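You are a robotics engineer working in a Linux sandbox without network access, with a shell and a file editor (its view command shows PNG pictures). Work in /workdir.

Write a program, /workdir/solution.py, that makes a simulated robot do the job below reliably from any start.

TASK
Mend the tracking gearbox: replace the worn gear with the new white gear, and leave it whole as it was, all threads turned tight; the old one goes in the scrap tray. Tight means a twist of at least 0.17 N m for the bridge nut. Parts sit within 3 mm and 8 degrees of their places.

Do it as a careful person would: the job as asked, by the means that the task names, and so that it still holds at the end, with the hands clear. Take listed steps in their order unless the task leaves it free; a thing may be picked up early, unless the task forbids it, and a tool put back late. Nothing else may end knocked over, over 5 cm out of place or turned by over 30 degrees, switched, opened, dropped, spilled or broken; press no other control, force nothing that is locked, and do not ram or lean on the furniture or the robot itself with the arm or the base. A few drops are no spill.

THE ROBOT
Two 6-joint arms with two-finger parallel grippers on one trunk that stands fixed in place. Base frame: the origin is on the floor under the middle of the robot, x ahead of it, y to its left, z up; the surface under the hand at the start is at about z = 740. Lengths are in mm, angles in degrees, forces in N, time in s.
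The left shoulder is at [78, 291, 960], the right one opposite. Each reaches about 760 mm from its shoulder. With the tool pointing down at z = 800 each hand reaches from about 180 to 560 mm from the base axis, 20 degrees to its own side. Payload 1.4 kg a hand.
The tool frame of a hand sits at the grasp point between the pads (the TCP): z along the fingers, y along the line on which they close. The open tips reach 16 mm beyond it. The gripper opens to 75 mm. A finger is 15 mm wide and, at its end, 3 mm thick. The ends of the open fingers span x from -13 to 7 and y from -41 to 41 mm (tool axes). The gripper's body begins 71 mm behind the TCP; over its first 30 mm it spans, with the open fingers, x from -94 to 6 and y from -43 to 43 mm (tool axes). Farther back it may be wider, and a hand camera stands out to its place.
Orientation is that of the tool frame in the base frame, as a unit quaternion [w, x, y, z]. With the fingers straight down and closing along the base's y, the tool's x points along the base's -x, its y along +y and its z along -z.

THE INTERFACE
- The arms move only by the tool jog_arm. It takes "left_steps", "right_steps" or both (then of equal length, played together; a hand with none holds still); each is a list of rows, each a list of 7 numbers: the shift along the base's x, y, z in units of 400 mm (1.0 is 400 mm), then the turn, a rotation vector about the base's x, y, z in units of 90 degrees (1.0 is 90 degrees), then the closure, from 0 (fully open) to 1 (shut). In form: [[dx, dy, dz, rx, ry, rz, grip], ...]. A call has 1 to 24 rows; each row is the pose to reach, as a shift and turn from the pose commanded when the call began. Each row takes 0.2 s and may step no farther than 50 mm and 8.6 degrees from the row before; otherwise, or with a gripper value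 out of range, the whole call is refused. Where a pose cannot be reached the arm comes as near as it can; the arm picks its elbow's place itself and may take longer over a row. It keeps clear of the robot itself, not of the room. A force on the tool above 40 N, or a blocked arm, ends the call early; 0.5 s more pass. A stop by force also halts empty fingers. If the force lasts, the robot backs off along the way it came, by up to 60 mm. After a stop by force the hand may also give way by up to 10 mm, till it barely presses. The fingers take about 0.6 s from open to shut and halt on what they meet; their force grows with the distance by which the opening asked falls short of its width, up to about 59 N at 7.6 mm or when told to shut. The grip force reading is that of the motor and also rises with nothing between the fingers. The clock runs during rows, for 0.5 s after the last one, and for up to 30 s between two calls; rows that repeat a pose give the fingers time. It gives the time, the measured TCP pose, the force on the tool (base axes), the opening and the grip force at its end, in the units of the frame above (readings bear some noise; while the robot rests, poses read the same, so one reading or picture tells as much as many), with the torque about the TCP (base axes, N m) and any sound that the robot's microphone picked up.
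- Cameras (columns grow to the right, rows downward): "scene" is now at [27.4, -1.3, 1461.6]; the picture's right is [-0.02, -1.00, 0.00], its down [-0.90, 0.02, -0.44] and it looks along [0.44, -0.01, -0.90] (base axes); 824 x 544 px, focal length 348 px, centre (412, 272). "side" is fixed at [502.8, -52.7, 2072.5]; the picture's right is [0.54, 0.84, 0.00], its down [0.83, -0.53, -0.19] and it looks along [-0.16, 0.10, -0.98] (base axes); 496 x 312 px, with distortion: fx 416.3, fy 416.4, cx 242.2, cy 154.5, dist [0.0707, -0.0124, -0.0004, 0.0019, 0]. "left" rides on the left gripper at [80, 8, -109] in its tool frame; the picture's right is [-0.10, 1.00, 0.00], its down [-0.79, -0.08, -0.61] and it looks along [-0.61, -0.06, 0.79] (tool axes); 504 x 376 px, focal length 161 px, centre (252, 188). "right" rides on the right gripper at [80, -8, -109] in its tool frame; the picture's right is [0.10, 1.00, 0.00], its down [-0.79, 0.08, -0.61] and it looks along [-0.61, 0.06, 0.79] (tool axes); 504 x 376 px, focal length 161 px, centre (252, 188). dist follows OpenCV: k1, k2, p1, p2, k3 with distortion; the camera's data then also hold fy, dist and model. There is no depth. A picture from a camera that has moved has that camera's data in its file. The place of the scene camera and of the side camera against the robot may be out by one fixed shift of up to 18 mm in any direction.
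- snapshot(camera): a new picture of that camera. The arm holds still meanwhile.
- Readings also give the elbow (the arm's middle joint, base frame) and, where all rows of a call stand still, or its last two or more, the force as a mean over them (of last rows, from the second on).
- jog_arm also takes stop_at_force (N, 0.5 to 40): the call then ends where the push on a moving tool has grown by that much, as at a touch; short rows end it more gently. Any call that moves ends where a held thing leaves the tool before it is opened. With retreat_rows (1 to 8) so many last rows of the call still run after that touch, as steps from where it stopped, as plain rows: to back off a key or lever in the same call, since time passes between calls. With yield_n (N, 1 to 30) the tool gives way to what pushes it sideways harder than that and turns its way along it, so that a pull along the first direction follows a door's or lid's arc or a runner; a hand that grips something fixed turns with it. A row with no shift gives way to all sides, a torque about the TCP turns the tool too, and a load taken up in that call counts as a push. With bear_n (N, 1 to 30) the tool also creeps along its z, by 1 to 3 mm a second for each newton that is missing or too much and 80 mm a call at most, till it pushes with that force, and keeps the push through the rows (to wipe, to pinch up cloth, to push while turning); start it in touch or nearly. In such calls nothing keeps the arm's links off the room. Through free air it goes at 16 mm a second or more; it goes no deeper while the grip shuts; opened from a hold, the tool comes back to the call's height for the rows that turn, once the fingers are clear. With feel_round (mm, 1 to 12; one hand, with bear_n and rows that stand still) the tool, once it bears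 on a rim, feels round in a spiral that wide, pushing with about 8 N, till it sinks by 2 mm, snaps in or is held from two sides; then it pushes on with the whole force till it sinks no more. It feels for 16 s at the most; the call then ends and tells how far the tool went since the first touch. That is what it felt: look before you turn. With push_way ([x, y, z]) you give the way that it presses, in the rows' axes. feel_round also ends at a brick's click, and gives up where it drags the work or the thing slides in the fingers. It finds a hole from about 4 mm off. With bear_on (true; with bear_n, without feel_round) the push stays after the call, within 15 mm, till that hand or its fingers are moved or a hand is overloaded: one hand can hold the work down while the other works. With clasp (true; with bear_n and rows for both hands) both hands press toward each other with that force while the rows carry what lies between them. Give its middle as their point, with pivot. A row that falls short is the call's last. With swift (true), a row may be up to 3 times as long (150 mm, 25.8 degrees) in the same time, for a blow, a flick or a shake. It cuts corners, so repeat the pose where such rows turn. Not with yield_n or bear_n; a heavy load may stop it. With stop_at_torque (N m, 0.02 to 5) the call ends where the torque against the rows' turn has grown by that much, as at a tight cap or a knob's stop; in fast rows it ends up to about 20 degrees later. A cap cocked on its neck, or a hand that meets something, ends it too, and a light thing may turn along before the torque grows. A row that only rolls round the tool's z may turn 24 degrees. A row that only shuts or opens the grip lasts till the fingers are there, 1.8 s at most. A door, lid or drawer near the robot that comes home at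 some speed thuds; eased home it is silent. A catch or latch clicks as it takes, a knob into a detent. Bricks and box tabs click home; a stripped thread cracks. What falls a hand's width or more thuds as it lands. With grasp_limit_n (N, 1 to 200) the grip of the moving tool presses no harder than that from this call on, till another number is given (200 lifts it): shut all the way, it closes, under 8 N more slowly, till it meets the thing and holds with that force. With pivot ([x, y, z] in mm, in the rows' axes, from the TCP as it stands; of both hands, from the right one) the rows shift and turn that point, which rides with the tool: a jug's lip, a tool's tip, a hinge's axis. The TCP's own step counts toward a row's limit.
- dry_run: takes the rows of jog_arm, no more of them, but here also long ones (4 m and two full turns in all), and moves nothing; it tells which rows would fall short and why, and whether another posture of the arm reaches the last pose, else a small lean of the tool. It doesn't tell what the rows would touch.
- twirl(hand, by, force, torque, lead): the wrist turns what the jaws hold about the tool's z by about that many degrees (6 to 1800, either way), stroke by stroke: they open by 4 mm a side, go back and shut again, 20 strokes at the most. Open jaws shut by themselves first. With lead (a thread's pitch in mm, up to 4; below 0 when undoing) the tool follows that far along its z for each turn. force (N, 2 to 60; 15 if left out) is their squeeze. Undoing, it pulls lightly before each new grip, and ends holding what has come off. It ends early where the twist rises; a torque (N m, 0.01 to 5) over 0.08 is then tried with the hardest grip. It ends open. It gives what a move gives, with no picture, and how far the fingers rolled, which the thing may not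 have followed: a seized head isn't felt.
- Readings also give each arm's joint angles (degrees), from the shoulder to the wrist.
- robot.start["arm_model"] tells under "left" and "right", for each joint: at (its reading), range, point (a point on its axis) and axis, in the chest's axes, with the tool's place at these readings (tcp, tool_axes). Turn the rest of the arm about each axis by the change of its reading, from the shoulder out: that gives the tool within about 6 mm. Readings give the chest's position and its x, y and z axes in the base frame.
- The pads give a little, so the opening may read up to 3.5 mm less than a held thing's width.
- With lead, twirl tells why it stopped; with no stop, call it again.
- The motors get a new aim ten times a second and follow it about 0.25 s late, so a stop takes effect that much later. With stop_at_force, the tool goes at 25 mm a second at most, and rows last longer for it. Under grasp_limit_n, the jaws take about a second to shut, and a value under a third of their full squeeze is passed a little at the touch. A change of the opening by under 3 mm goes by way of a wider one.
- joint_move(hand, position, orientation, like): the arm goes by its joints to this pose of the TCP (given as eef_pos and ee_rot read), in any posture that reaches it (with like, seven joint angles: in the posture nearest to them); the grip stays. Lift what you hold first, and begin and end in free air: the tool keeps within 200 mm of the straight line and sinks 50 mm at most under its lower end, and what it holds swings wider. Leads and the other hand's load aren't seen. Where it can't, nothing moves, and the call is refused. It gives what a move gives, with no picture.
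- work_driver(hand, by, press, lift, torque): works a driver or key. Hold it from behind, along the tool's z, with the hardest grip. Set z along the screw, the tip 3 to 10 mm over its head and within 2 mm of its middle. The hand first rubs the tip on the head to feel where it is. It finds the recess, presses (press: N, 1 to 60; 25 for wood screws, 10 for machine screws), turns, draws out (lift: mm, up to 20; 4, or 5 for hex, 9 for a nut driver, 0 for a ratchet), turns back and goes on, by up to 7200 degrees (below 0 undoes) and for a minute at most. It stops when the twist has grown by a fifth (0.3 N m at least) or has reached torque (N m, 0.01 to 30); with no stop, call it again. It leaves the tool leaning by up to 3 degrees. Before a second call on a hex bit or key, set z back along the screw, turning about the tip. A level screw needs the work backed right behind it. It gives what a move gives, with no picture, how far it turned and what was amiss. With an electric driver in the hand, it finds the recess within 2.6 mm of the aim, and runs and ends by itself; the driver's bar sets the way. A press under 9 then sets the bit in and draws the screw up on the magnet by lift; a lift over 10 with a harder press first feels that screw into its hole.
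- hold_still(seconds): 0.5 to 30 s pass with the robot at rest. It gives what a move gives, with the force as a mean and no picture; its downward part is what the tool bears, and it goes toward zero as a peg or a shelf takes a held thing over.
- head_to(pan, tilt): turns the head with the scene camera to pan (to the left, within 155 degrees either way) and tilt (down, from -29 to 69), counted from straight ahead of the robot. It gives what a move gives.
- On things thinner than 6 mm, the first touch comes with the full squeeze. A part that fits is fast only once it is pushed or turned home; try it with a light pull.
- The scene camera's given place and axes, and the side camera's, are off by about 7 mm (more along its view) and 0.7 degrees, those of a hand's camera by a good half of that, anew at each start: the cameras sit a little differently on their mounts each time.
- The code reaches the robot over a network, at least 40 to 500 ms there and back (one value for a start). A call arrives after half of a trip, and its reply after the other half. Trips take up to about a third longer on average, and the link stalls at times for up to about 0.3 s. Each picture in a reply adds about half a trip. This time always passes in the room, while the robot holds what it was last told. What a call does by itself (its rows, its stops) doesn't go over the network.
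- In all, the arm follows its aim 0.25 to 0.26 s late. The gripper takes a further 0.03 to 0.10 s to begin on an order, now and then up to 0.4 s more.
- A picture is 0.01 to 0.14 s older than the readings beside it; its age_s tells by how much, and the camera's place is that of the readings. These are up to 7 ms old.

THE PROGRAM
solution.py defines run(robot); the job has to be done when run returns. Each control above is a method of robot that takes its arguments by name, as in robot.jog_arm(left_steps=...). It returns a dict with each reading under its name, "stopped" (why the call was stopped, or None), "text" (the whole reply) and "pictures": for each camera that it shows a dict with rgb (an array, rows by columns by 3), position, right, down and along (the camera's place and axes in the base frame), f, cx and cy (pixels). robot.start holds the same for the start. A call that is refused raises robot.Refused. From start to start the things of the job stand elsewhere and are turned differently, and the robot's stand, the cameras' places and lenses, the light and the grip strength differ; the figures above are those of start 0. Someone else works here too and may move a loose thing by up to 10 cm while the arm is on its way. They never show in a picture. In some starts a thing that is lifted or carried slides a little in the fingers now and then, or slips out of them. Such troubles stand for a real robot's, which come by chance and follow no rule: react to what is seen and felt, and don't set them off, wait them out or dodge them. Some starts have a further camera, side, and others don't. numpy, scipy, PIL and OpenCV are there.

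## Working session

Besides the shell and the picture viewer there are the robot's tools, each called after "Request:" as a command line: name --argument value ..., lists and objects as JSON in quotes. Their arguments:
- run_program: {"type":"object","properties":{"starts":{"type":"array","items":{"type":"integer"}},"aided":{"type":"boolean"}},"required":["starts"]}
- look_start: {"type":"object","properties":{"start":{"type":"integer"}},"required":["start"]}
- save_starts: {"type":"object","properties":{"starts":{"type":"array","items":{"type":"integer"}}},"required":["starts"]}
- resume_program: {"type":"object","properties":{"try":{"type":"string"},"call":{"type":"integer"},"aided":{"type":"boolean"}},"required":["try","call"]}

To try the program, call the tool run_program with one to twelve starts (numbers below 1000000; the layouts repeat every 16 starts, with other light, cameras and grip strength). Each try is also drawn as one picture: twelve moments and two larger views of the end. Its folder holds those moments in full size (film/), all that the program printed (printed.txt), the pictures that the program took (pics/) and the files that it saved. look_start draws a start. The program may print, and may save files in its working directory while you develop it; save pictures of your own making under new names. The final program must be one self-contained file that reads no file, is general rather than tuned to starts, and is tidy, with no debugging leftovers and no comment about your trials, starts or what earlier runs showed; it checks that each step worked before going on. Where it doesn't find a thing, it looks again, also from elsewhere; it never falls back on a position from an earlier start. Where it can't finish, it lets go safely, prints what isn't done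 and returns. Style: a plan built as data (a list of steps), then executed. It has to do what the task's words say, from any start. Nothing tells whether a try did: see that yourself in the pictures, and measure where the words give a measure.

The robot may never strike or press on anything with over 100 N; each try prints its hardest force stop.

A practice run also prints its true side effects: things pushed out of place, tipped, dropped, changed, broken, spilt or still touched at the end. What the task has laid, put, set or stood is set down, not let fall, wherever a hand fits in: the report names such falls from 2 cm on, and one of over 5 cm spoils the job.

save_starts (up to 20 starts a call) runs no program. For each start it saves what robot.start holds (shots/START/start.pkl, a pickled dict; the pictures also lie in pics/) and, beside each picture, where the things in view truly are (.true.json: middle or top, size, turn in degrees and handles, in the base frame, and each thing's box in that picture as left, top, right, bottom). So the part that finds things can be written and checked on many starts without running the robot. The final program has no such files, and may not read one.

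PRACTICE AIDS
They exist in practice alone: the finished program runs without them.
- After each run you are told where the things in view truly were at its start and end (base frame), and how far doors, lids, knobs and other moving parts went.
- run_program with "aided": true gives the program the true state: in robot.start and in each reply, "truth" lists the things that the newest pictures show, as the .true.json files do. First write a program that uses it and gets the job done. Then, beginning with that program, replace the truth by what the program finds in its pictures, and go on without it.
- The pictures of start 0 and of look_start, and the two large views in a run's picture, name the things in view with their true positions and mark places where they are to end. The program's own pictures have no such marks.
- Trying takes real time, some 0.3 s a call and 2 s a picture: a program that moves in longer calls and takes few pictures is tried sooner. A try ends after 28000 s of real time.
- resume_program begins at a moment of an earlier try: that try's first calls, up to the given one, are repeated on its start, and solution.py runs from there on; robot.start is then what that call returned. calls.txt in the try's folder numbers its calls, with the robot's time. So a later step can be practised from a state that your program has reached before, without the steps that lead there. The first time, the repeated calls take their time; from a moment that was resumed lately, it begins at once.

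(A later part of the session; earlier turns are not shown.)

```bash
cd /workdir; ls; md5sum solution.py dev/solution_v9.py; ls runs 2>/dev/null | tail -40; cat dev/exp/drag.py
```

```text
dev
pics
runs
shots
solution.py
start0
9f02234ceac9d738cc142006584e63ac  solution.py
4a35e245d4de3339ba5b2c5cf90df880  dev/solution_v9.py
025_start9
026_start10
026_start4
027_start224
027_start225
027_start226
027_start227
027_start228
027_start229
027_start230
027_start231
027_start232
027_start233
027_start234
027_start235
028_start236
028_start237
028_start238
028_start239
028_start240
028_start241
028_start242
028_start243
028_start244
028_start245
028_start246
028_start247
029_start248
029_start249
029_start250
029_start251
029_start252
029_start253
029_start254
029_start255
029_start256
029_start257
029_start258
029_start259
030_start250
import traceback
def shove(job, name, way):
    """Own practice set-up: slides a lying part by a given shift."""
    place = job.locate(name)
    options = sorted(((job.rate(name, t, shift(*way) @ place), t) for t in [Touch(h, l) for h in job.hands for l in (4, 14, 24)]), key=lambda o: o[0][0])
    (cost, yaw), touch = options[0]
    if cost == np.inf: return print("no shove")
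    job.choose_drag = lambda name: (touch, yaw, np.array(way, float))
    job.draw_clear(name); del job.choose_drag
    print("SHOVED", DEV["calls"], name, way)
def main(robot):
    if "arm_model" not in robot.start:
        first = pickle.load(open("/workdir/shots/10/start.pkl", "rb")); print("patched start"); robot.start = dict(first, **robot.start)
    job = Job(robot)
    for k in ("left nut", "right nut", "plate"): job.seated.pop(k)
    def do(*step):
        t = job.carry_out(*step); print("RESULT", step[0].__name__, step[1:], t, DEV["calls"], DEV.get("time")); return t
    do(Job.survey)
    job.hints["left nut"] = [job.board @ shift(-85, 160)]; job.hints["right nut"] = [job.board @ shift(-44, -200)]; job.hints["plate"] = [job.board @ shift(-66, 0)]
    for k in ("left nut", "right nut", "plate"): do(Job.locate, k)
    do(Job.fit_on, "plate")
    def corner(job):
        job.scrap("right nut"); tray = job.lying["tray"]
        shove(job, "right nut", apply(tray, (-35, 35, 0)) * (1, 1, 0) - job.lying["right nut"][:3, 3] * (1, 1, 0))
    do(corner); do(Job.fit_on, "right nut"); do(Job.withdraw)
def run(robot):
    out = sys.stdout; sys.stdout = open("trace.txt", "w", buffering=1)
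    try: main(Spy(robot))
    except Exception: traceback.print_exc(file=sys.stdout)
    finally:
        dump(); sys.stdout = out
        print("".join(l for l in open("trace.txt") if any(w in l for w in ("drag", "RESULT", "TROUBLE", "SHOVED", "Error", "patched")))[:5000])
```

```bash
cd /workdir; cp dev/solution_v9.py solution.py; md5sum solution.py; diff -ru dev/src_v9 dev/src; cat dev/pm.py; cat dev/build.sh
```

```text
4a35e245d4de3339ba5b2c5cf90df880  solution.py
diff -ru dev/src_v9/f_grips.py dev/src/f_grips.py
--- dev/src_v9/f_grips.py	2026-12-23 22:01:52.094041464 +0000
+++ dev/src/f_grips.py	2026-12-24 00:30:11.526499058 +0000
@@ -19,6 +19,9 @@
     def width(self, kind):
         return 2 * kind.solids[0].a - 1 if self.on_rim else kind.width
 
+    def opening(self, kind):
+        return self.width(kind) + SLACK
+
     def pose(self, place, kind, yaw):
         """The tool's pose for holding the part at a place; the yaw counts only for a round part."""
         closing = -np.sign(self.side) * place[:3, 0] if self.side else pointing_down(yaw, 0)[:, 1]
@@ -41,6 +44,21 @@
         return [(0.06 * abs(aside), self.hand.bearing(place) + aside) for aside in sorted(range(-96, 97, 16), key=abs)]
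 
 
+class Touch(Grip):
+    """The tips of the shut fingers just over a part's top."""
+
+    def opening(self, kind):
+        return 0.0
+
+    def pose(self, place, kind, yaw):
+        above, rotation = middle_of(place, kind.solids) + 60 * UP, pointing_down(yaw, self.lean)
+        tips = above + (2 - drop_from(above, [(place, kind.solids)])) * UP
+        return pose(rotation, tips - rotation @ (min(self.lean / 2, 6), 0, TIP))
+
+    def yaws(self, place):
+        return super().yaws(shift(*place[:3, 3]))
+
+
 # How a nut is turned: the grip and the tool's yaws at the ends and the middle of a stroke.
 Swing = namedtuple("Swing", "grip low middle high")
 
@@ -54,7 +72,7 @@
         room = self.room_for(hand, target) if target[2, 2] < -0.55 else 0
         if room <= 6:
             return np.inf
-        shape = hand_points(grip.width(KINDS[name]) + SLACK)
+        shape = hand_points(grip.opening(KINDS[name]))
         points = apply(target, shape)
         gap = clearance(points, self.obstacles([name]) + [(self.board, BEHIND_BOARD)])
         over_board = clearance(points - 8 * np.outer(shape[:, 2] < -50, UP), [(self.board, [BOARD, TABLE])])
@@ -172,8 +190,34 @@
                 place[2, 3] += frame[2, 3] - lowest(place, solids)
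                 if self.awkwardness(name, grip, place, np.degrees(heading(frame))) < np.inf:
                     return grip, place
-        if not held_by:
-            self.forget(name)
         raise Trouble(f"the {name} cannot be moved to a free spot")
 
+    def ways_clear(self, name):
+        """The shifts along even ground that give a lying part more room, the best first."""
+        place, solids, supports = self.place(name), KINDS[name].solids, self.supports(name)
+        middle, points = middle_of(place, solids), apply(place, skin(solids))
+
+        def room(way):
+            return min(clearance(points + way + 18 * UP, self.obstacles([name])), 30)
+
+        def is_open(way):
+            gaps = [clearance(points + share * way + 1.5 * UP, supports) for share in np.linspace(0, 1, 8)]
+            step = drop_from(middle + 1.5 * way, supports) - drop_from(middle, supports)
+            return min(gaps) > min(gaps[0], 0) - 1 and abs(step) < 2
+        ways = [turn(angle * UP) @ (length, 0, 0) for length in (15, 30) for angle in np.radians(range(0, 360, 30))]
+        return sorted((way for way in ways if room(way) > room(0) + 5 and is_open(way)), key=room, reverse=True)
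+
+    def choose_drag(self, name):
+        """A touch, its yaw and a shift that draw a part away from what hems it in; or None."""
+        place = self.place(name)
+        if name in self.seated or lowest(place, KINDS[name].solids) > self.board[2, 3] + 8:
+            return None
+        touches = [Touch(hand, lean) for hand in self.hands for lean in (4, 14, 24)]
+        options = [(*self.rate(name, touch, place), touch) for touch in touches]
+        options.sort(key=lambda option: option[0] + 8 * self.snags[option[2]])
+        for way, (cost, yaw, touch) in product(self.ways_clear(name), options):
+            if cost < np.inf and self.awkwardness(name, touch, shift(*way) @ place, yaw) < np.inf:
+                return touch, yaw, way
+        return None
+
 
diff -ru dev/src_v9/g_job.py dev/src/g_job.py
--- dev/src_v9/g_job.py	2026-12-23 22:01:52.094251698 +0000
+++ dev/src/g_job.py	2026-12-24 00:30:11.527760155 +0000
@@ -22,7 +22,7 @@
         hand, kind, self.grip = grip.hand, KINDS[name], grip
         lever = kind.solids[0].b
         self.call_up(hand)
-        hand.closure = 1 - (grip.width(kind) + SLACK) / hand.OPEN
+        hand.closure = 1 - grip.opening(kind) / hand.OPEN
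         hand.travel(shift(z=36) @ grip.pose(self.place(name), kind, yaw), self.safe_height)
         for stage in range(4):
             view = self.look(name in self.seated)
@@ -134,10 +134,30 @@
         """Lays the held part on a free spot of the board."""
         self.put_down(self.choose_move(self.held, level(self.place(self.held)), self.grip)[1])
 
+    def draw_clear(self, name):
+        """Presses lightly on a part that no grip fits round and slides it into the open, to be looked at afresh."""
+        drag = self.choose_drag(name)
+        if drag is None:
+            self.forget(name)
+            raise Trouble(f"no hand can get at the {name}")
+        touch, yaw, way = drag
+        hand = touch.hand
+        self.say("drag", name, hand.side, touch.lean, yaw, way)
+        self.reach_for(name, touch, yaw)
+        pressed = shift(z=-8) @ touch.pose(self.place(name), KINDS[name], yaw)
+        for target in (pressed, shift(*way) @ pressed):
+            hand.glide(target, 2, touching=True)
+            self.say("dragging", name, difference(hand.tool, target))
+        hand.rise(self.safe_height)
+        self.forget(name)
+
     def relay(self, name, goal=None):
         """Moves a part to a free spot; one that was turned up on the way has to be looked at afresh."""
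         source = self.place(name)
-        grip, spot = self.choose_move(name, source, goal=goal)
+        try:
+            grip, spot = self.choose_move(name, source, goal=goal)
+        except Trouble:
+            return self.draw_clear(name)
         self.say("relay", name, grip.hand.side, grip.lean, np.degrees(tilt(source)), np.degrees(tilt(spot)))
         self.pick(name, grip)
         self.put_down(spot)
# pm.py RUN cols scale pics... : montage of a run's own pictures
import sys,glob
from PIL import Image
from mont import mont
run,c,s=sys.argv[1],int(sys.argv[2]),float(sys.argv[3]); ns=[int(x) for x in sys.argv[4:] if not x.startswith('c')]
crop=[tuple(map(int,x[1:].split(','))) for x in sys.argv[4:] if x.startswith('c')]
ims=[Image.open(glob.glob(f'/workdir/runs/{run}/pics/{n:03d}_*.png')[0]).convert('RGB') for n in ns]
ims=[im.crop(crop[0]) if crop else im for im in ims]
mont([im.resize((int(im.width*s),int(im.height*s)),Image.BICUBIC) for im in ims],c,labels=ns)
#!/bin/bash
# build.sh experiment.py -> dev solution ; build.sh (no args) -> final
cd /workdir/dev
python3 - "$1" <<'P'
import glob, re, sys
parts = [open(f).read().strip("\n") for f in sorted(glob.glob("src/[a-y]_*.py"))]
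text = "\n\n\n".join(parts) + "\n"
if sys.argv[1]:
    text += "\n\n" + open("src/z_dev.py").read() + open(sys.argv[1]).read()
else:
    text = "".join(l for l in text.splitlines(True) if not re.match(r" *(self|job)\.say\(", l))
open("../solution.py", "w").write(text)
P
python3 -m py_compile ../solution.py; rm -rf ../__pycache__
```

```bash
cd /workdir; for s in 249 252 253 254 255; do echo == $s; ls runs/029_start$s; ls runs/029_start$s/pics | grep scene.png | tr '\n' ' '; echo; cat runs/029_start$s/printed.txt; done; wc -l dev/src/*
```

```text
== 249
calls.txt
film
film.png
pics
printed.txt
solution.py
000_scene.png 007_scene.png 674_scene.png 
The gearbox is mended.
== 252
calls.txt
film
film.png
pics
printed.txt
solution.py
000_scene.png 006_scene.png 524_scene.png 753_scene.png 
The gearbox is mended.
== 253
calls.txt
film
film.png
pics
printed.txt
solution.py
000_scene.png 006_scene.png 237_scene.png 517_scene.png 643_scene.png 
The gearbox is mended.
== 254
calls.txt
film
film.png
pics
printed.txt
solution.py
000_scene.png 006_scene.png 399_scene.png 
The gearbox is mended.
== 255
calls.txt
film
film.png
pics
printed.txt
solution.py
000_scene.png 007_scene.png 345_scene.png 
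The gearbox is mended.
    99 dev/src/a_geometry.py
   248 dev/src/b_models.py
   365 dev/src/c_vision.py
   345 dev/src/d_hand.py
   384 dev/src/e_bench.py
   223 dev/src/f_grips.py
   476 dev/src/g_job.py
    90 dev/src/z_dev.py
  2230 total
```

```bash
cd /workdir; cat dev/src/g_job.py
```

```text
# ---------------------------------------------------------------- moving the parts

class Mover(Planner):
    """Picks parts up, sets them down and slides them onto their pins."""
    LIGHT, HEAVY = 4.5, 7.5  # N: the pull that a free part needs at most, and one that begins to lift the gearbox

    def holding_at(self, place, yaw):
        """The tool's pose that brings the held part to the place; a round part is spun to suit the yaw."""
        target, kind, axis = place @ inverse(self.hold), KINDS[self.held], place[:3, 2]
        if kind.solids[0].round:
            closing, wanted = target[:3, 1], self.grip.pose(place, kind, yaw)[:3, 1]
            spin = np.arctan2(axis @ np.cross(closing, wanted), closing @ wanted)
            target = twist(np.r_[0, 0, 0, spin * axis], place[:3, 3]) @ target
        return target

    def height_over(self, place):
        """How high the held part's foot is over a place."""
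        return self.place(self.held)[2, 3] - place[2, 3]

    def reach_for(self, name, grip, yaw):
        """Brings the open fingers round a part, looking on the way."""
        hand, kind, self.grip = grip.hand, KINDS[name], grip
        lever = kind.solids[0].b
        self.call_up(hand)
        hand.closure = 1 - grip.opening(kind) / hand.OPEN
        hand.travel(shift(z=36) @ grip.pose(self.place(name), kind, yaw), self.safe_height)
        for stage in range(4):
            view = self.look(name in self.seated)
            if name in self.lying and not self.is_hidden(view, name) and self.watch(name, view, 2 if stage else 6) > 15:
                raise Trouble(f"the {name} has been moved")
            target = grip.pose(self.place(name), kind, yaw)
            self.say("reach", name, difference(target, hand.tool))
            if not stage:
                hand.glide(target, 9)
            elif hand.miss(target, lever) < 1 + 0.6 * stage:
                return
            hand.home_in(target, lever, 1.2)
        raise Trouble(f"the fingers do not get round the {name}")

    def take_hold(self, name, grip):
        """Notes that the shut fingers hold a part, which they have centred and squared."""
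        self.check_grip(name)
        hold = inverse(self.hand.tool) @ self.place(name)
        hold[1, 3] = 0
        for axis in (2, 1) if grip.side else (2,):
            hold = moved(hold, np.r_[0, 0, 0, np.cross(hold[:3, axis], hold[:3, axis] * (1, 0, 1))])
        self.forget(name)
        self.held, self.hold, self.taken = name, hold, hold

    def grope(self, target, radius, phase):
        """Circles the held part round the target in a widening spiral, rocking it a little about its pin."""
        centre = (target @ self.hold)[:3, 3]
        rock = 0.3 / POSTS[0] if self.grip.side else 0.02
        radii, angles = np.r_[np.linspace(0.5, radius, 22), 0, 0], phase + np.arange(24) * 2 * np.pi / 7.3
        steps = radii[:, None] * np.c_[np.cos(angles), np.sin(angles), np.zeros((24, 3)), rock * np.sin(1.45 * angles)]
        self.hand.follow(self.hand.path(twist(step, centre) @ target for step in steps), touching=True)

    def slide(self, stages, most_lead=0):
        """Slides the held part straight along its pin, groping lightly where it sticks.

        Each stage is a height over the seat and how near it must come; tells whether it got through all.
        A stretched arm trails far on its way up, so while the load stays light it is led on by up to most_lead.
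        """
        hand, name, lead = self.hand, self.held, 0
        seated = shift(z=-self.height_over(self.seat(name))) @ hand.tool
        for height, slack in stages:
            gropes = 0
            while True:
                aim = shift(z=height + lead) @ seated
                hand.glide(aim, 4, touching=True)
                self.unsettle()
                self.check_grip(name)
                short = height - self.height_over(self.seat(name))
                self.say("slide", name, height, height - short, difference(hand.tool, aim), "lead", lead)
                if abs(short) < slack and hand.load < self.HEAVY:
                    break
                if short > 0 and hand.load < self.LIGHT and lead < most_lead:
                    lead += 4
                elif gropes < 2:
                    self.grope(shift(z=2.5 * np.sign(short) - short) @ aim, 2 + gropes, 2.4 * gropes)
                    gropes += 1
                else:
                    return False
        return True

    def draw_off(self):
        """Draws the held part up off its pin; one that sticks is eased back and left there."""
        name, kind, start = self.held, KINDS[self.held], self.hand.tool
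        foot, clear = self.height_over(self.seat(name)), kind.pin - kind.seat[2] + 9
        heights = np.linspace(foot, clear, int(abs(clear - foot) / 20) + 2)[1:]
        if not self.slide([(height, 6) for height in heights], 12):
            self.hand.glide(start, 4, touching=True)
            self.forget(name)
            raise Trouble(f"the {name} sticks on its pin")

    def lift(self):
        """Lifts the held part straight up, clear of everything."""
        self.hand.rise(self.safe_height, 6)
        self.look()

    def pick(self, name, grip):
        seated = name in self.seated
        self.reach_for(name, grip, self.yaw_for(name, grip, self.place(name)))
        self.hand.follow([0.0])
        self.take_hold(name, grip)
        if seated:
            self.draw_off()
        self.lift()

    def let_go(self):
        """Opens the fingers and draws them up."""
        hand = self.hand
        hand.follow([hand.joints, min(hand.gap + SLACK, hand.OPEN)], touching=True)
        self.held = None
        hand.rise(self.safe_height)

    def put_down(self, spot):
        """Sets the held part down on the spot, lets go, and checks that it lies there."""
        hand, name = self.hand, self.held
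        yaw = self.yaw_for(name, self.grip, spot)
        hand.travel(self.holding_at(shift(z=30) @ spot, yaw), self.safe_height)
        self.look()
        hand.glide(self.holding_at(shift(z=-2.5) @ spot, yaw), 6, touching=True)
        self.check_grip(name)
        self.say("down", name, self.height_over(spot))
        if self.height_over(spot) > 9:
            raise Trouble(f"something is in the way of the {name}")
        self.lying[name] = shift(z=-self.height_over(spot)) @ self.place(name)
        self.kept.pop(name, None)
        self.let_go()
        self.watch(name, self.look())

    def park(self):
        """Lays the held part on a free spot of the board."""
        self.put_down(self.choose_move(self.held, level(self.place(self.held)), self.grip)[1])

    def draw_clear(self, name):
        """Presses lightly on a part that no grip fits round and slides it into the open, to be looked at afresh."""
        drag = self.choose_drag(name)
        if drag is None:
            self.forget(name)
            raise Trouble(f"no hand can get at the {name}")
        touch, yaw, way = drag
        hand = touch.hand
        self.say("drag", name, hand.side, touch.lean, yaw, way)
        self.reach_for(name, touch, yaw)
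        pressed = shift(z=-8) @ touch.pose(self.place(name), KINDS[name], yaw)
        for target in (pressed, shift(*way) @ pressed):
            hand.glide(target, 2, touching=True)
            self.say("dragging", name, difference(hand.tool, target))
        hand.rise(self.safe_height)
        self.forget(name)

    def relay(self, name, goal=None):
        """Moves a part to a free spot; one that was turned up on the way has to be looked at afresh."""
        source = self.place(name)
        try:
            grip, spot = self.choose_move(name, source, goal=goal)
        except Trouble:
            return self.draw_clear(name)
        self.say("relay", name, grip.hand.side, grip.lean, np.degrees(tilt(source)), np.degrees(tilt(spot)))
        self.pick(name, grip)
        self.put_down(spot)
        if tilt(source) > np.radians(45):
            self.forget(name)

    def fetch(self, name, goal):
        """Picks a part up so that it can go to the goal; one that lies askew or awkwardly is laid elsewhere first."""
        for _ in range(5):
            place = self.locate(name)
            grips = self.choose_grips(name, [place, goal]) if tilt(place) < np.radians(6) else []
            if grips:
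                return self.pick(name, grips[0][1])
            self.relay(name, goal)
        raise Trouble(f"no hand can take the {name} to its place")

    def is_in_line(self):
        """Whether a fresh picture has the held part in line with its pin."""
        self.look(True)
        self.say("in line", self.held, difference(self.place(self.held), self.seat(self.held)))
        return np.linalg.norm(difference(self.place(self.held), self.seat(self.held))[:2]) < 3

    def lower_onto_pin(self):
        """Aims the held part over its pin and slides it down; each time it does not go on, aims a little aside.

        A nut that has skidded off beside its stud sinks nearly as deep as one on it, so it gets less slack.
        """
        hand, name, kind = self.hand, self.held, KINDS[self.held]
        yaw, top = self.yaw_for(name, self.grip, self.seat(name)), kind.pin - kind.seat[2]
        depths = np.linspace(top - 7, kind.lands - 3, int((top - kind.lands) / 18) + 2)
        stages = [(top - 7, 3.5)] + [(height, 4.5 if kind.lands else 6) for height in depths[1:]]
        hand.travel(self.holding_at(self.seat(name, top + 20), yaw), self.safe_height)
        for attempt in range(6):
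            aside = shift(*np.sqrt(max(attempt - 1, 0)) * np.array([np.cos(2.4 * attempt), np.sin(2.4 * attempt)]))
            for above, tolerance in ((9, 1.5), (3, 0.6)):
                self.look(True)
                hand.home_in(aside @ self.holding_at(self.seat(name, top + above), yaw), kind.solids[0].b, tolerance)
            self.say("aimed", name)
            if self.slide(stages) and self.is_in_line():
                return
            self.draw_off()
        raise Trouble(f"the {name} does not go onto its pin")


class Turner(Mover):
    """Turns the nuts, stroke by stroke. A falling yaw screws a nut down."""
    TIGHT = 0.17  # N m
    MARGINS = (0.13, 0.04)  # added to that for the thread's friction and the noise: in full, and at the least
    OFF_PLATE = 5.2  # the fingertips keep this high over the plate, as their rubbing would feel like a tight nut

    def tips_over_plate(self, name, tool):
        return apply(tool, (7, 0, TIP))[2] - self.seat(name)[2, 3]

    def round_nut(self, name, height, yaw):
        """The tool's pose for turning a nut that stands at a height on its stud."""
        target = self.grip.pose(self.seat(name, np.clip(height, 0, THREAD)), KINDS[name], yaw)
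        return shift(z=max(0, self.OFF_PLATE - self.tips_over_plate(name, target))) @ target

    def yaw_on(self, name):
        """The tool's yaw, counted without a break across the whole stroke."""
        bearing = self.hand.bearing(self.seat(name))
        return bearing + (np.degrees(heading(self.hand.tool)) - bearing + 180) % 360 - 180

    def circle(self, name, to, pitch=0.0, press=0.0):
        """A joint path round a nut from the present yaw to another, following a thread of that pitch."""
        now = self.yaw_on(name)
        return self.hand.paced(self.hand.path(
            shift(z=-press * (yaw != now)) @ self.round_nut(name, self.seated[name] + pitch * (yaw - now) / 360, yaw)
            for yaw in np.linspace(now, to, int(abs(to - now) / 10) + 2)))

    def swing_to(self, name, to):
        """Opens the fingers and takes them round the nut to a yaw; the picture checks the count of its turns."""
        hand = self.hand
        hand.follow([hand.joints, KINDS[name].width + SLACK] + self.circle(name, to), swift=True)
        self.say("swung", name, "tips", self.tips_over_plate(name, hand.tool), difference(hand.tool, self.round_nut(name, self.seated[name], to)))
        counted = np.clip(self.seated[name], 0, THREAD)
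        seen = self.height_on_pin(self.look(True), name, counted, 0.7)
        if seen is not None and abs(seen - counted) > 2:
            self.seated[name] = np.clip(seen, 0, THREAD)

    def get_round(self, name):
        """Brings the open fingers round a nut; gives the swing that turns it."""
        self.call_up(self.choose_swing(name).grip.hand)
        swing = self.choose_swing(name)
        self.reach_for(name, swing.grip, swing.middle)
        return swing

    def stroke(self, name, to, press=0.0, **options):
        """Shuts the fingers on a nut and turns it to a yaw; tells whether nothing stopped it."""
        before, path = self.yaw_on(name), self.circle(name, to, PITCH, press)
        done = self.hand.follow([path[0], 0.0] + path[1:], touching=True, swift=True, **options)
        self.seated[name] += PITCH * (self.yaw_on(name) - before) / 360
        self.unsettle()
        self.say("stroke", name, self.seated[name], done, "tips", self.tips_over_plate(name, self.hand.tool))
        self.check_grip(name)
        return done

    def comes_off(self, name):
        """Pulls lightly on the gripped nut and keeps it if it follows; else goes back down."""
        hand, before, height = self.hand, self.hand.tool, self.seated[name]
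        self.take_hold(name, self.grip)
        hand.glide(shift(z=11) @ before, 4, touching=True)
        self.say("pull", name, hand.tool[2, 3] - before[2, 3])
        if hand.tool[2, 3] - before[2, 3] < 5 and hand.load < self.HEAVY:
            self.grope(shift(z=12) @ before, 3, 0)
            self.say("pull", name, hand.tool[2, 3] - before[2, 3], "groped")
        if hand.tool[2, 3] - before[2, 3] < 3 or hand.load > self.HEAVY:
            hand.glide(before, 4, touching=True)
            self.held, self.seated[name] = None, height
        return self.held is not None

    def tighten(self, name, swing):
        """Turns a nut on in small steps; tells whether it came to resist hard enough.

        The first steps, with the fingers open, measure the joints' friction and set the hand's height. Where the
        twist stays level for some steps, the fingers are slipping on the nut, and the least margin has to do.
        """
        hand, frictions, torques = self.hand, [], [0.0] * 3
        yaw, last, step = min(swing.high, swing.middle + 70), max(swing.low, swing.middle - 70), 4

        def torque_at(yaw, touching):
            hand.follow(hand.path([self.round_nut(name, self.seated[name], yaw)]) * 6, touching)
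            self.say("torque", name, yaw - swing.middle, self.yaw_on(name) - swing.middle, self.seated[name], "tips", self.tips_over_plate(name, hand.tool))
            return hand.torque
        self.swing_to(name, yaw)
        hand.landings = 0
        for count in range(6):
            yaw -= step
            frictions.append(torque_at(yaw, False))
            if count and abs(difference(self.round_nut(name, self.seated[name], yaw), hand.tool)[2]) < 1.8:
                break
        hand.follow([0.0])
        self.unsettle()
        while yaw - step >= last:
            yaw -= step
            torques.append(torque_at(yaw, True) - np.mean(frictions[-2:]))
            self.seated[name] -= PITCH * step / 360
            self.check_grip(name)
            if np.mean(torques[-2:]) > self.TIGHT + self.MARGINS[0] or min(torques[-4:]) > self.TIGHT + self.MARGINS[1]:
                return self.tips_over_plate(name, hand.tool) > 2
            step = 10 if torques[-1] < self.TIGHT / 2 else 4
        return False

    def goes_tight(self, name, swing):
        """Tightens a nut; if it resists sooner than the count of its turns says, it must do so in another grip too."""
        return self.tighten(name, swing) and (
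            self.seated[name] < 0.15 * PITCH or self.tighten(name, swing._replace(high=swing.middle + 10)))


# ---------------------------------------------------------------- the steps of the plan

class Job(Turner):
    """Each step goes on from whatever state an earlier attempt has left, and checks its result."""
    MOST_TURNS = THREAD / PITCH + 5

    def unscrew(self, name):
        """Undoes a nut and lifts it off its stud, in the same grip in which it comes free."""
        swing = self.get_round(name)
        self.swing_to(name, swing.high)
        for _ in range(int(self.MOST_TURNS * 360 / (swing.high - swing.low))):
            self.swing_to(name, swing.low)
            free_at = swing.low + 360 * (THREAD - self.seated[name]) / PITCH
            last = free_at < swing.low + 30
            self.stroke(name, min(swing.high, max(swing.middle, free_at + 55) if last else free_at - 20))
            if last and self.comes_off(name):
                self.draw_off()
                return self.lift()
        raise Trouble(f"the {name} does not come off")

    def take_off(self, name):
        """Lays a part of the gearbox flat on the board."""
        self.locate(name)
        if name in self.seated and KINDS[name].lands:
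            self.unscrew(name)
        if name == self.held:
            self.park()
        for _ in range(5):
            place = self.locate(name)
            if tilt(place) < np.radians(6) and abs(place[2, 3] - self.board[2, 3]) < 3:
                return
            self.relay(name)
        raise Trouble(f"the {name} does not come to lie flat on the board")

    def scrap(self, name):
        """Lays a part in the scrap tray."""
        def floor():
            return self.locate("tray") @ shift(z=TRAY[0].high)
        if name != self.held:
            if self.in_tray(self.locate(name)):
                return
            self.fetch(name, floor())
        hand = self.hand
        hand.travel(self.holding_at(shift(z=60) @ floor(), self.yaw_for(name, self.grip, floor())), self.safe_height)
        self.watch("tray", self.look())
        self.put_down(floor())
        if not self.in_tray(self.lying[name]):
            raise Trouble(f"the {name} does not lie in the tray")

    def check_scrap(self, name):
        """Sees that a part still lies in the scrap tray, and else lays it there again."""
        self.scrap(name)
        view = self.peer_at(self.lying[name][:3, 3], 100)
        self.watch("tray", view)
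        self.watch(name, view)

    def fit_on(self, name):
        """Puts a part on its pin and lets it go there."""
        kind = KINDS[name]
        if self.held:
            self.park()
        self.locate(name)
        if self.seated.get(name, np.inf) <= kind.lands:
            return
        self.fetch(name, self.seat(name))
        self.lower_onto_pin()
        self.seated[name] = kind.lands
        self.let_go()
        height = self.height_on_pin(self.look(True), name, kind.lands)
        if height is None:
            self.forget(name)
            raise Trouble(f"the {name} is not on its pin")
        if height > kind.lands + 2.5:
            self.seated[name] = height
            raise Trouble(f"the {name} has not gone home")

    def screw_down(self, name):
        """Runs a nut down its stud in long strokes, and turns it tight in small steps."""
        self.fit_on(name)
        swing = self.get_round(name)
        self.swing_to(name, swing.low)
        for _ in range(int(2 * self.MOST_TURNS * 360 / (swing.high - swing.low))):
            self.swing_to(name, swing.high)
            spare = 360 * (self.seated[name] / PITCH - 0.4)
            free = spare > 20 and self.stroke(name, max(swing.low, swing.high - spare), 3.0, stop_at_torque=0.6)
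            if not free and self.goes_tight(name, swing):
                break
        else:
            raise Trouble(f"the {name} does not go tight")
        self.swing_to(name, swing.middle)
        self.let_go()
        if self.seated[name] > 2:
            self.unscrew(name)
            raise Trouble(f"the {name} went on crooked")

    def withdraw(self):
        """Takes the working hand clear of the work; unless it holds a part, its fingers open first."""
        if self.hand:
            if not self.held:
                self.let_go()
            self.rest(self.hand)

    def recover(self):
        """After a step went wrong: frees the hand unless it holds a part, and looks at everything anew."""
        self.snags[self.grip] += 1
        if self.held:
            self.hand.follow([0.0])
            if not self.has_between_fingers(self.held):
                self.forget(self.held)
        self.withdraw()
        if self.board is not None:
            self.review()

    def carry_out(self, step, *things):
        """Tries a step a few times; gives what went wrong the last time, or None once it has worked."""
        self.snags.clear()
        for attempt in range(8):
            try:
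                if attempt:
                    self.recover()
                step(self, *things)
                return None
            except (Trouble, self.robot.Refused, ValueError) as error:
                trouble = error
                self.say("TROUBLE", None, error)
        return trouble

    def give_up(self):
        """Sets down what the hand holds and takes it clear."""
        if self.held:
            self.park()
        self.withdraw()


PLAN = [
    ("find the gearbox", Job.survey),
    ("choose where to lay the plate", Job.keep_spot, "plate"),
    ("undo the right nut and lay it aside", Job.take_off, "right nut"),
    ("undo the left nut and lay it aside", Job.take_off, "left nut"),
    ("take the plate off", Job.take_off, "plate"),
    ("take the orange gear off", Job.take_off, "orange gear"),
    ("take the blue gear off", Job.take_off, "blue gear"),
    ("put the worn gear in the scrap tray", Job.scrap, "worn gear"),
    ("fit the white gear", Job.fit_on, "white gear"),
    ("put the blue gear back", Job.fit_on, "blue gear"),
    ("put the orange gear back", Job.fit_on, "orange gear"),
    ("put the plate back", Job.fit_on, "plate"),
    ("put the left nut on", Job.fit_on, "left nut"),
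    ("screw the left nut tight", Job.screw_down, "left nut"),
    ("put the right nut on", Job.fit_on, "right nut"),
    ("screw the right nut tight", Job.screw_down, "right nut"),
    ("see that the worn gear is still in the tray", Job.check_scrap, "worn gear"),
    ("take the hands clear", Job.withdraw),
]


def run(robot):
    job = Job(robot)
    for number, (words, *step) in enumerate(PLAN):
        trouble = job.carry_out(*step)
        job.say("MARK", None, number, words)
        if trouble:
            job.carry_out(Job.give_up)
            print(f"Could not {words}: {trouble}.")
            print("Not done: " + "; ".join(later[0] for later in PLAN[number:]) + ".")
            return
    print("The gearbox is mended.")
```

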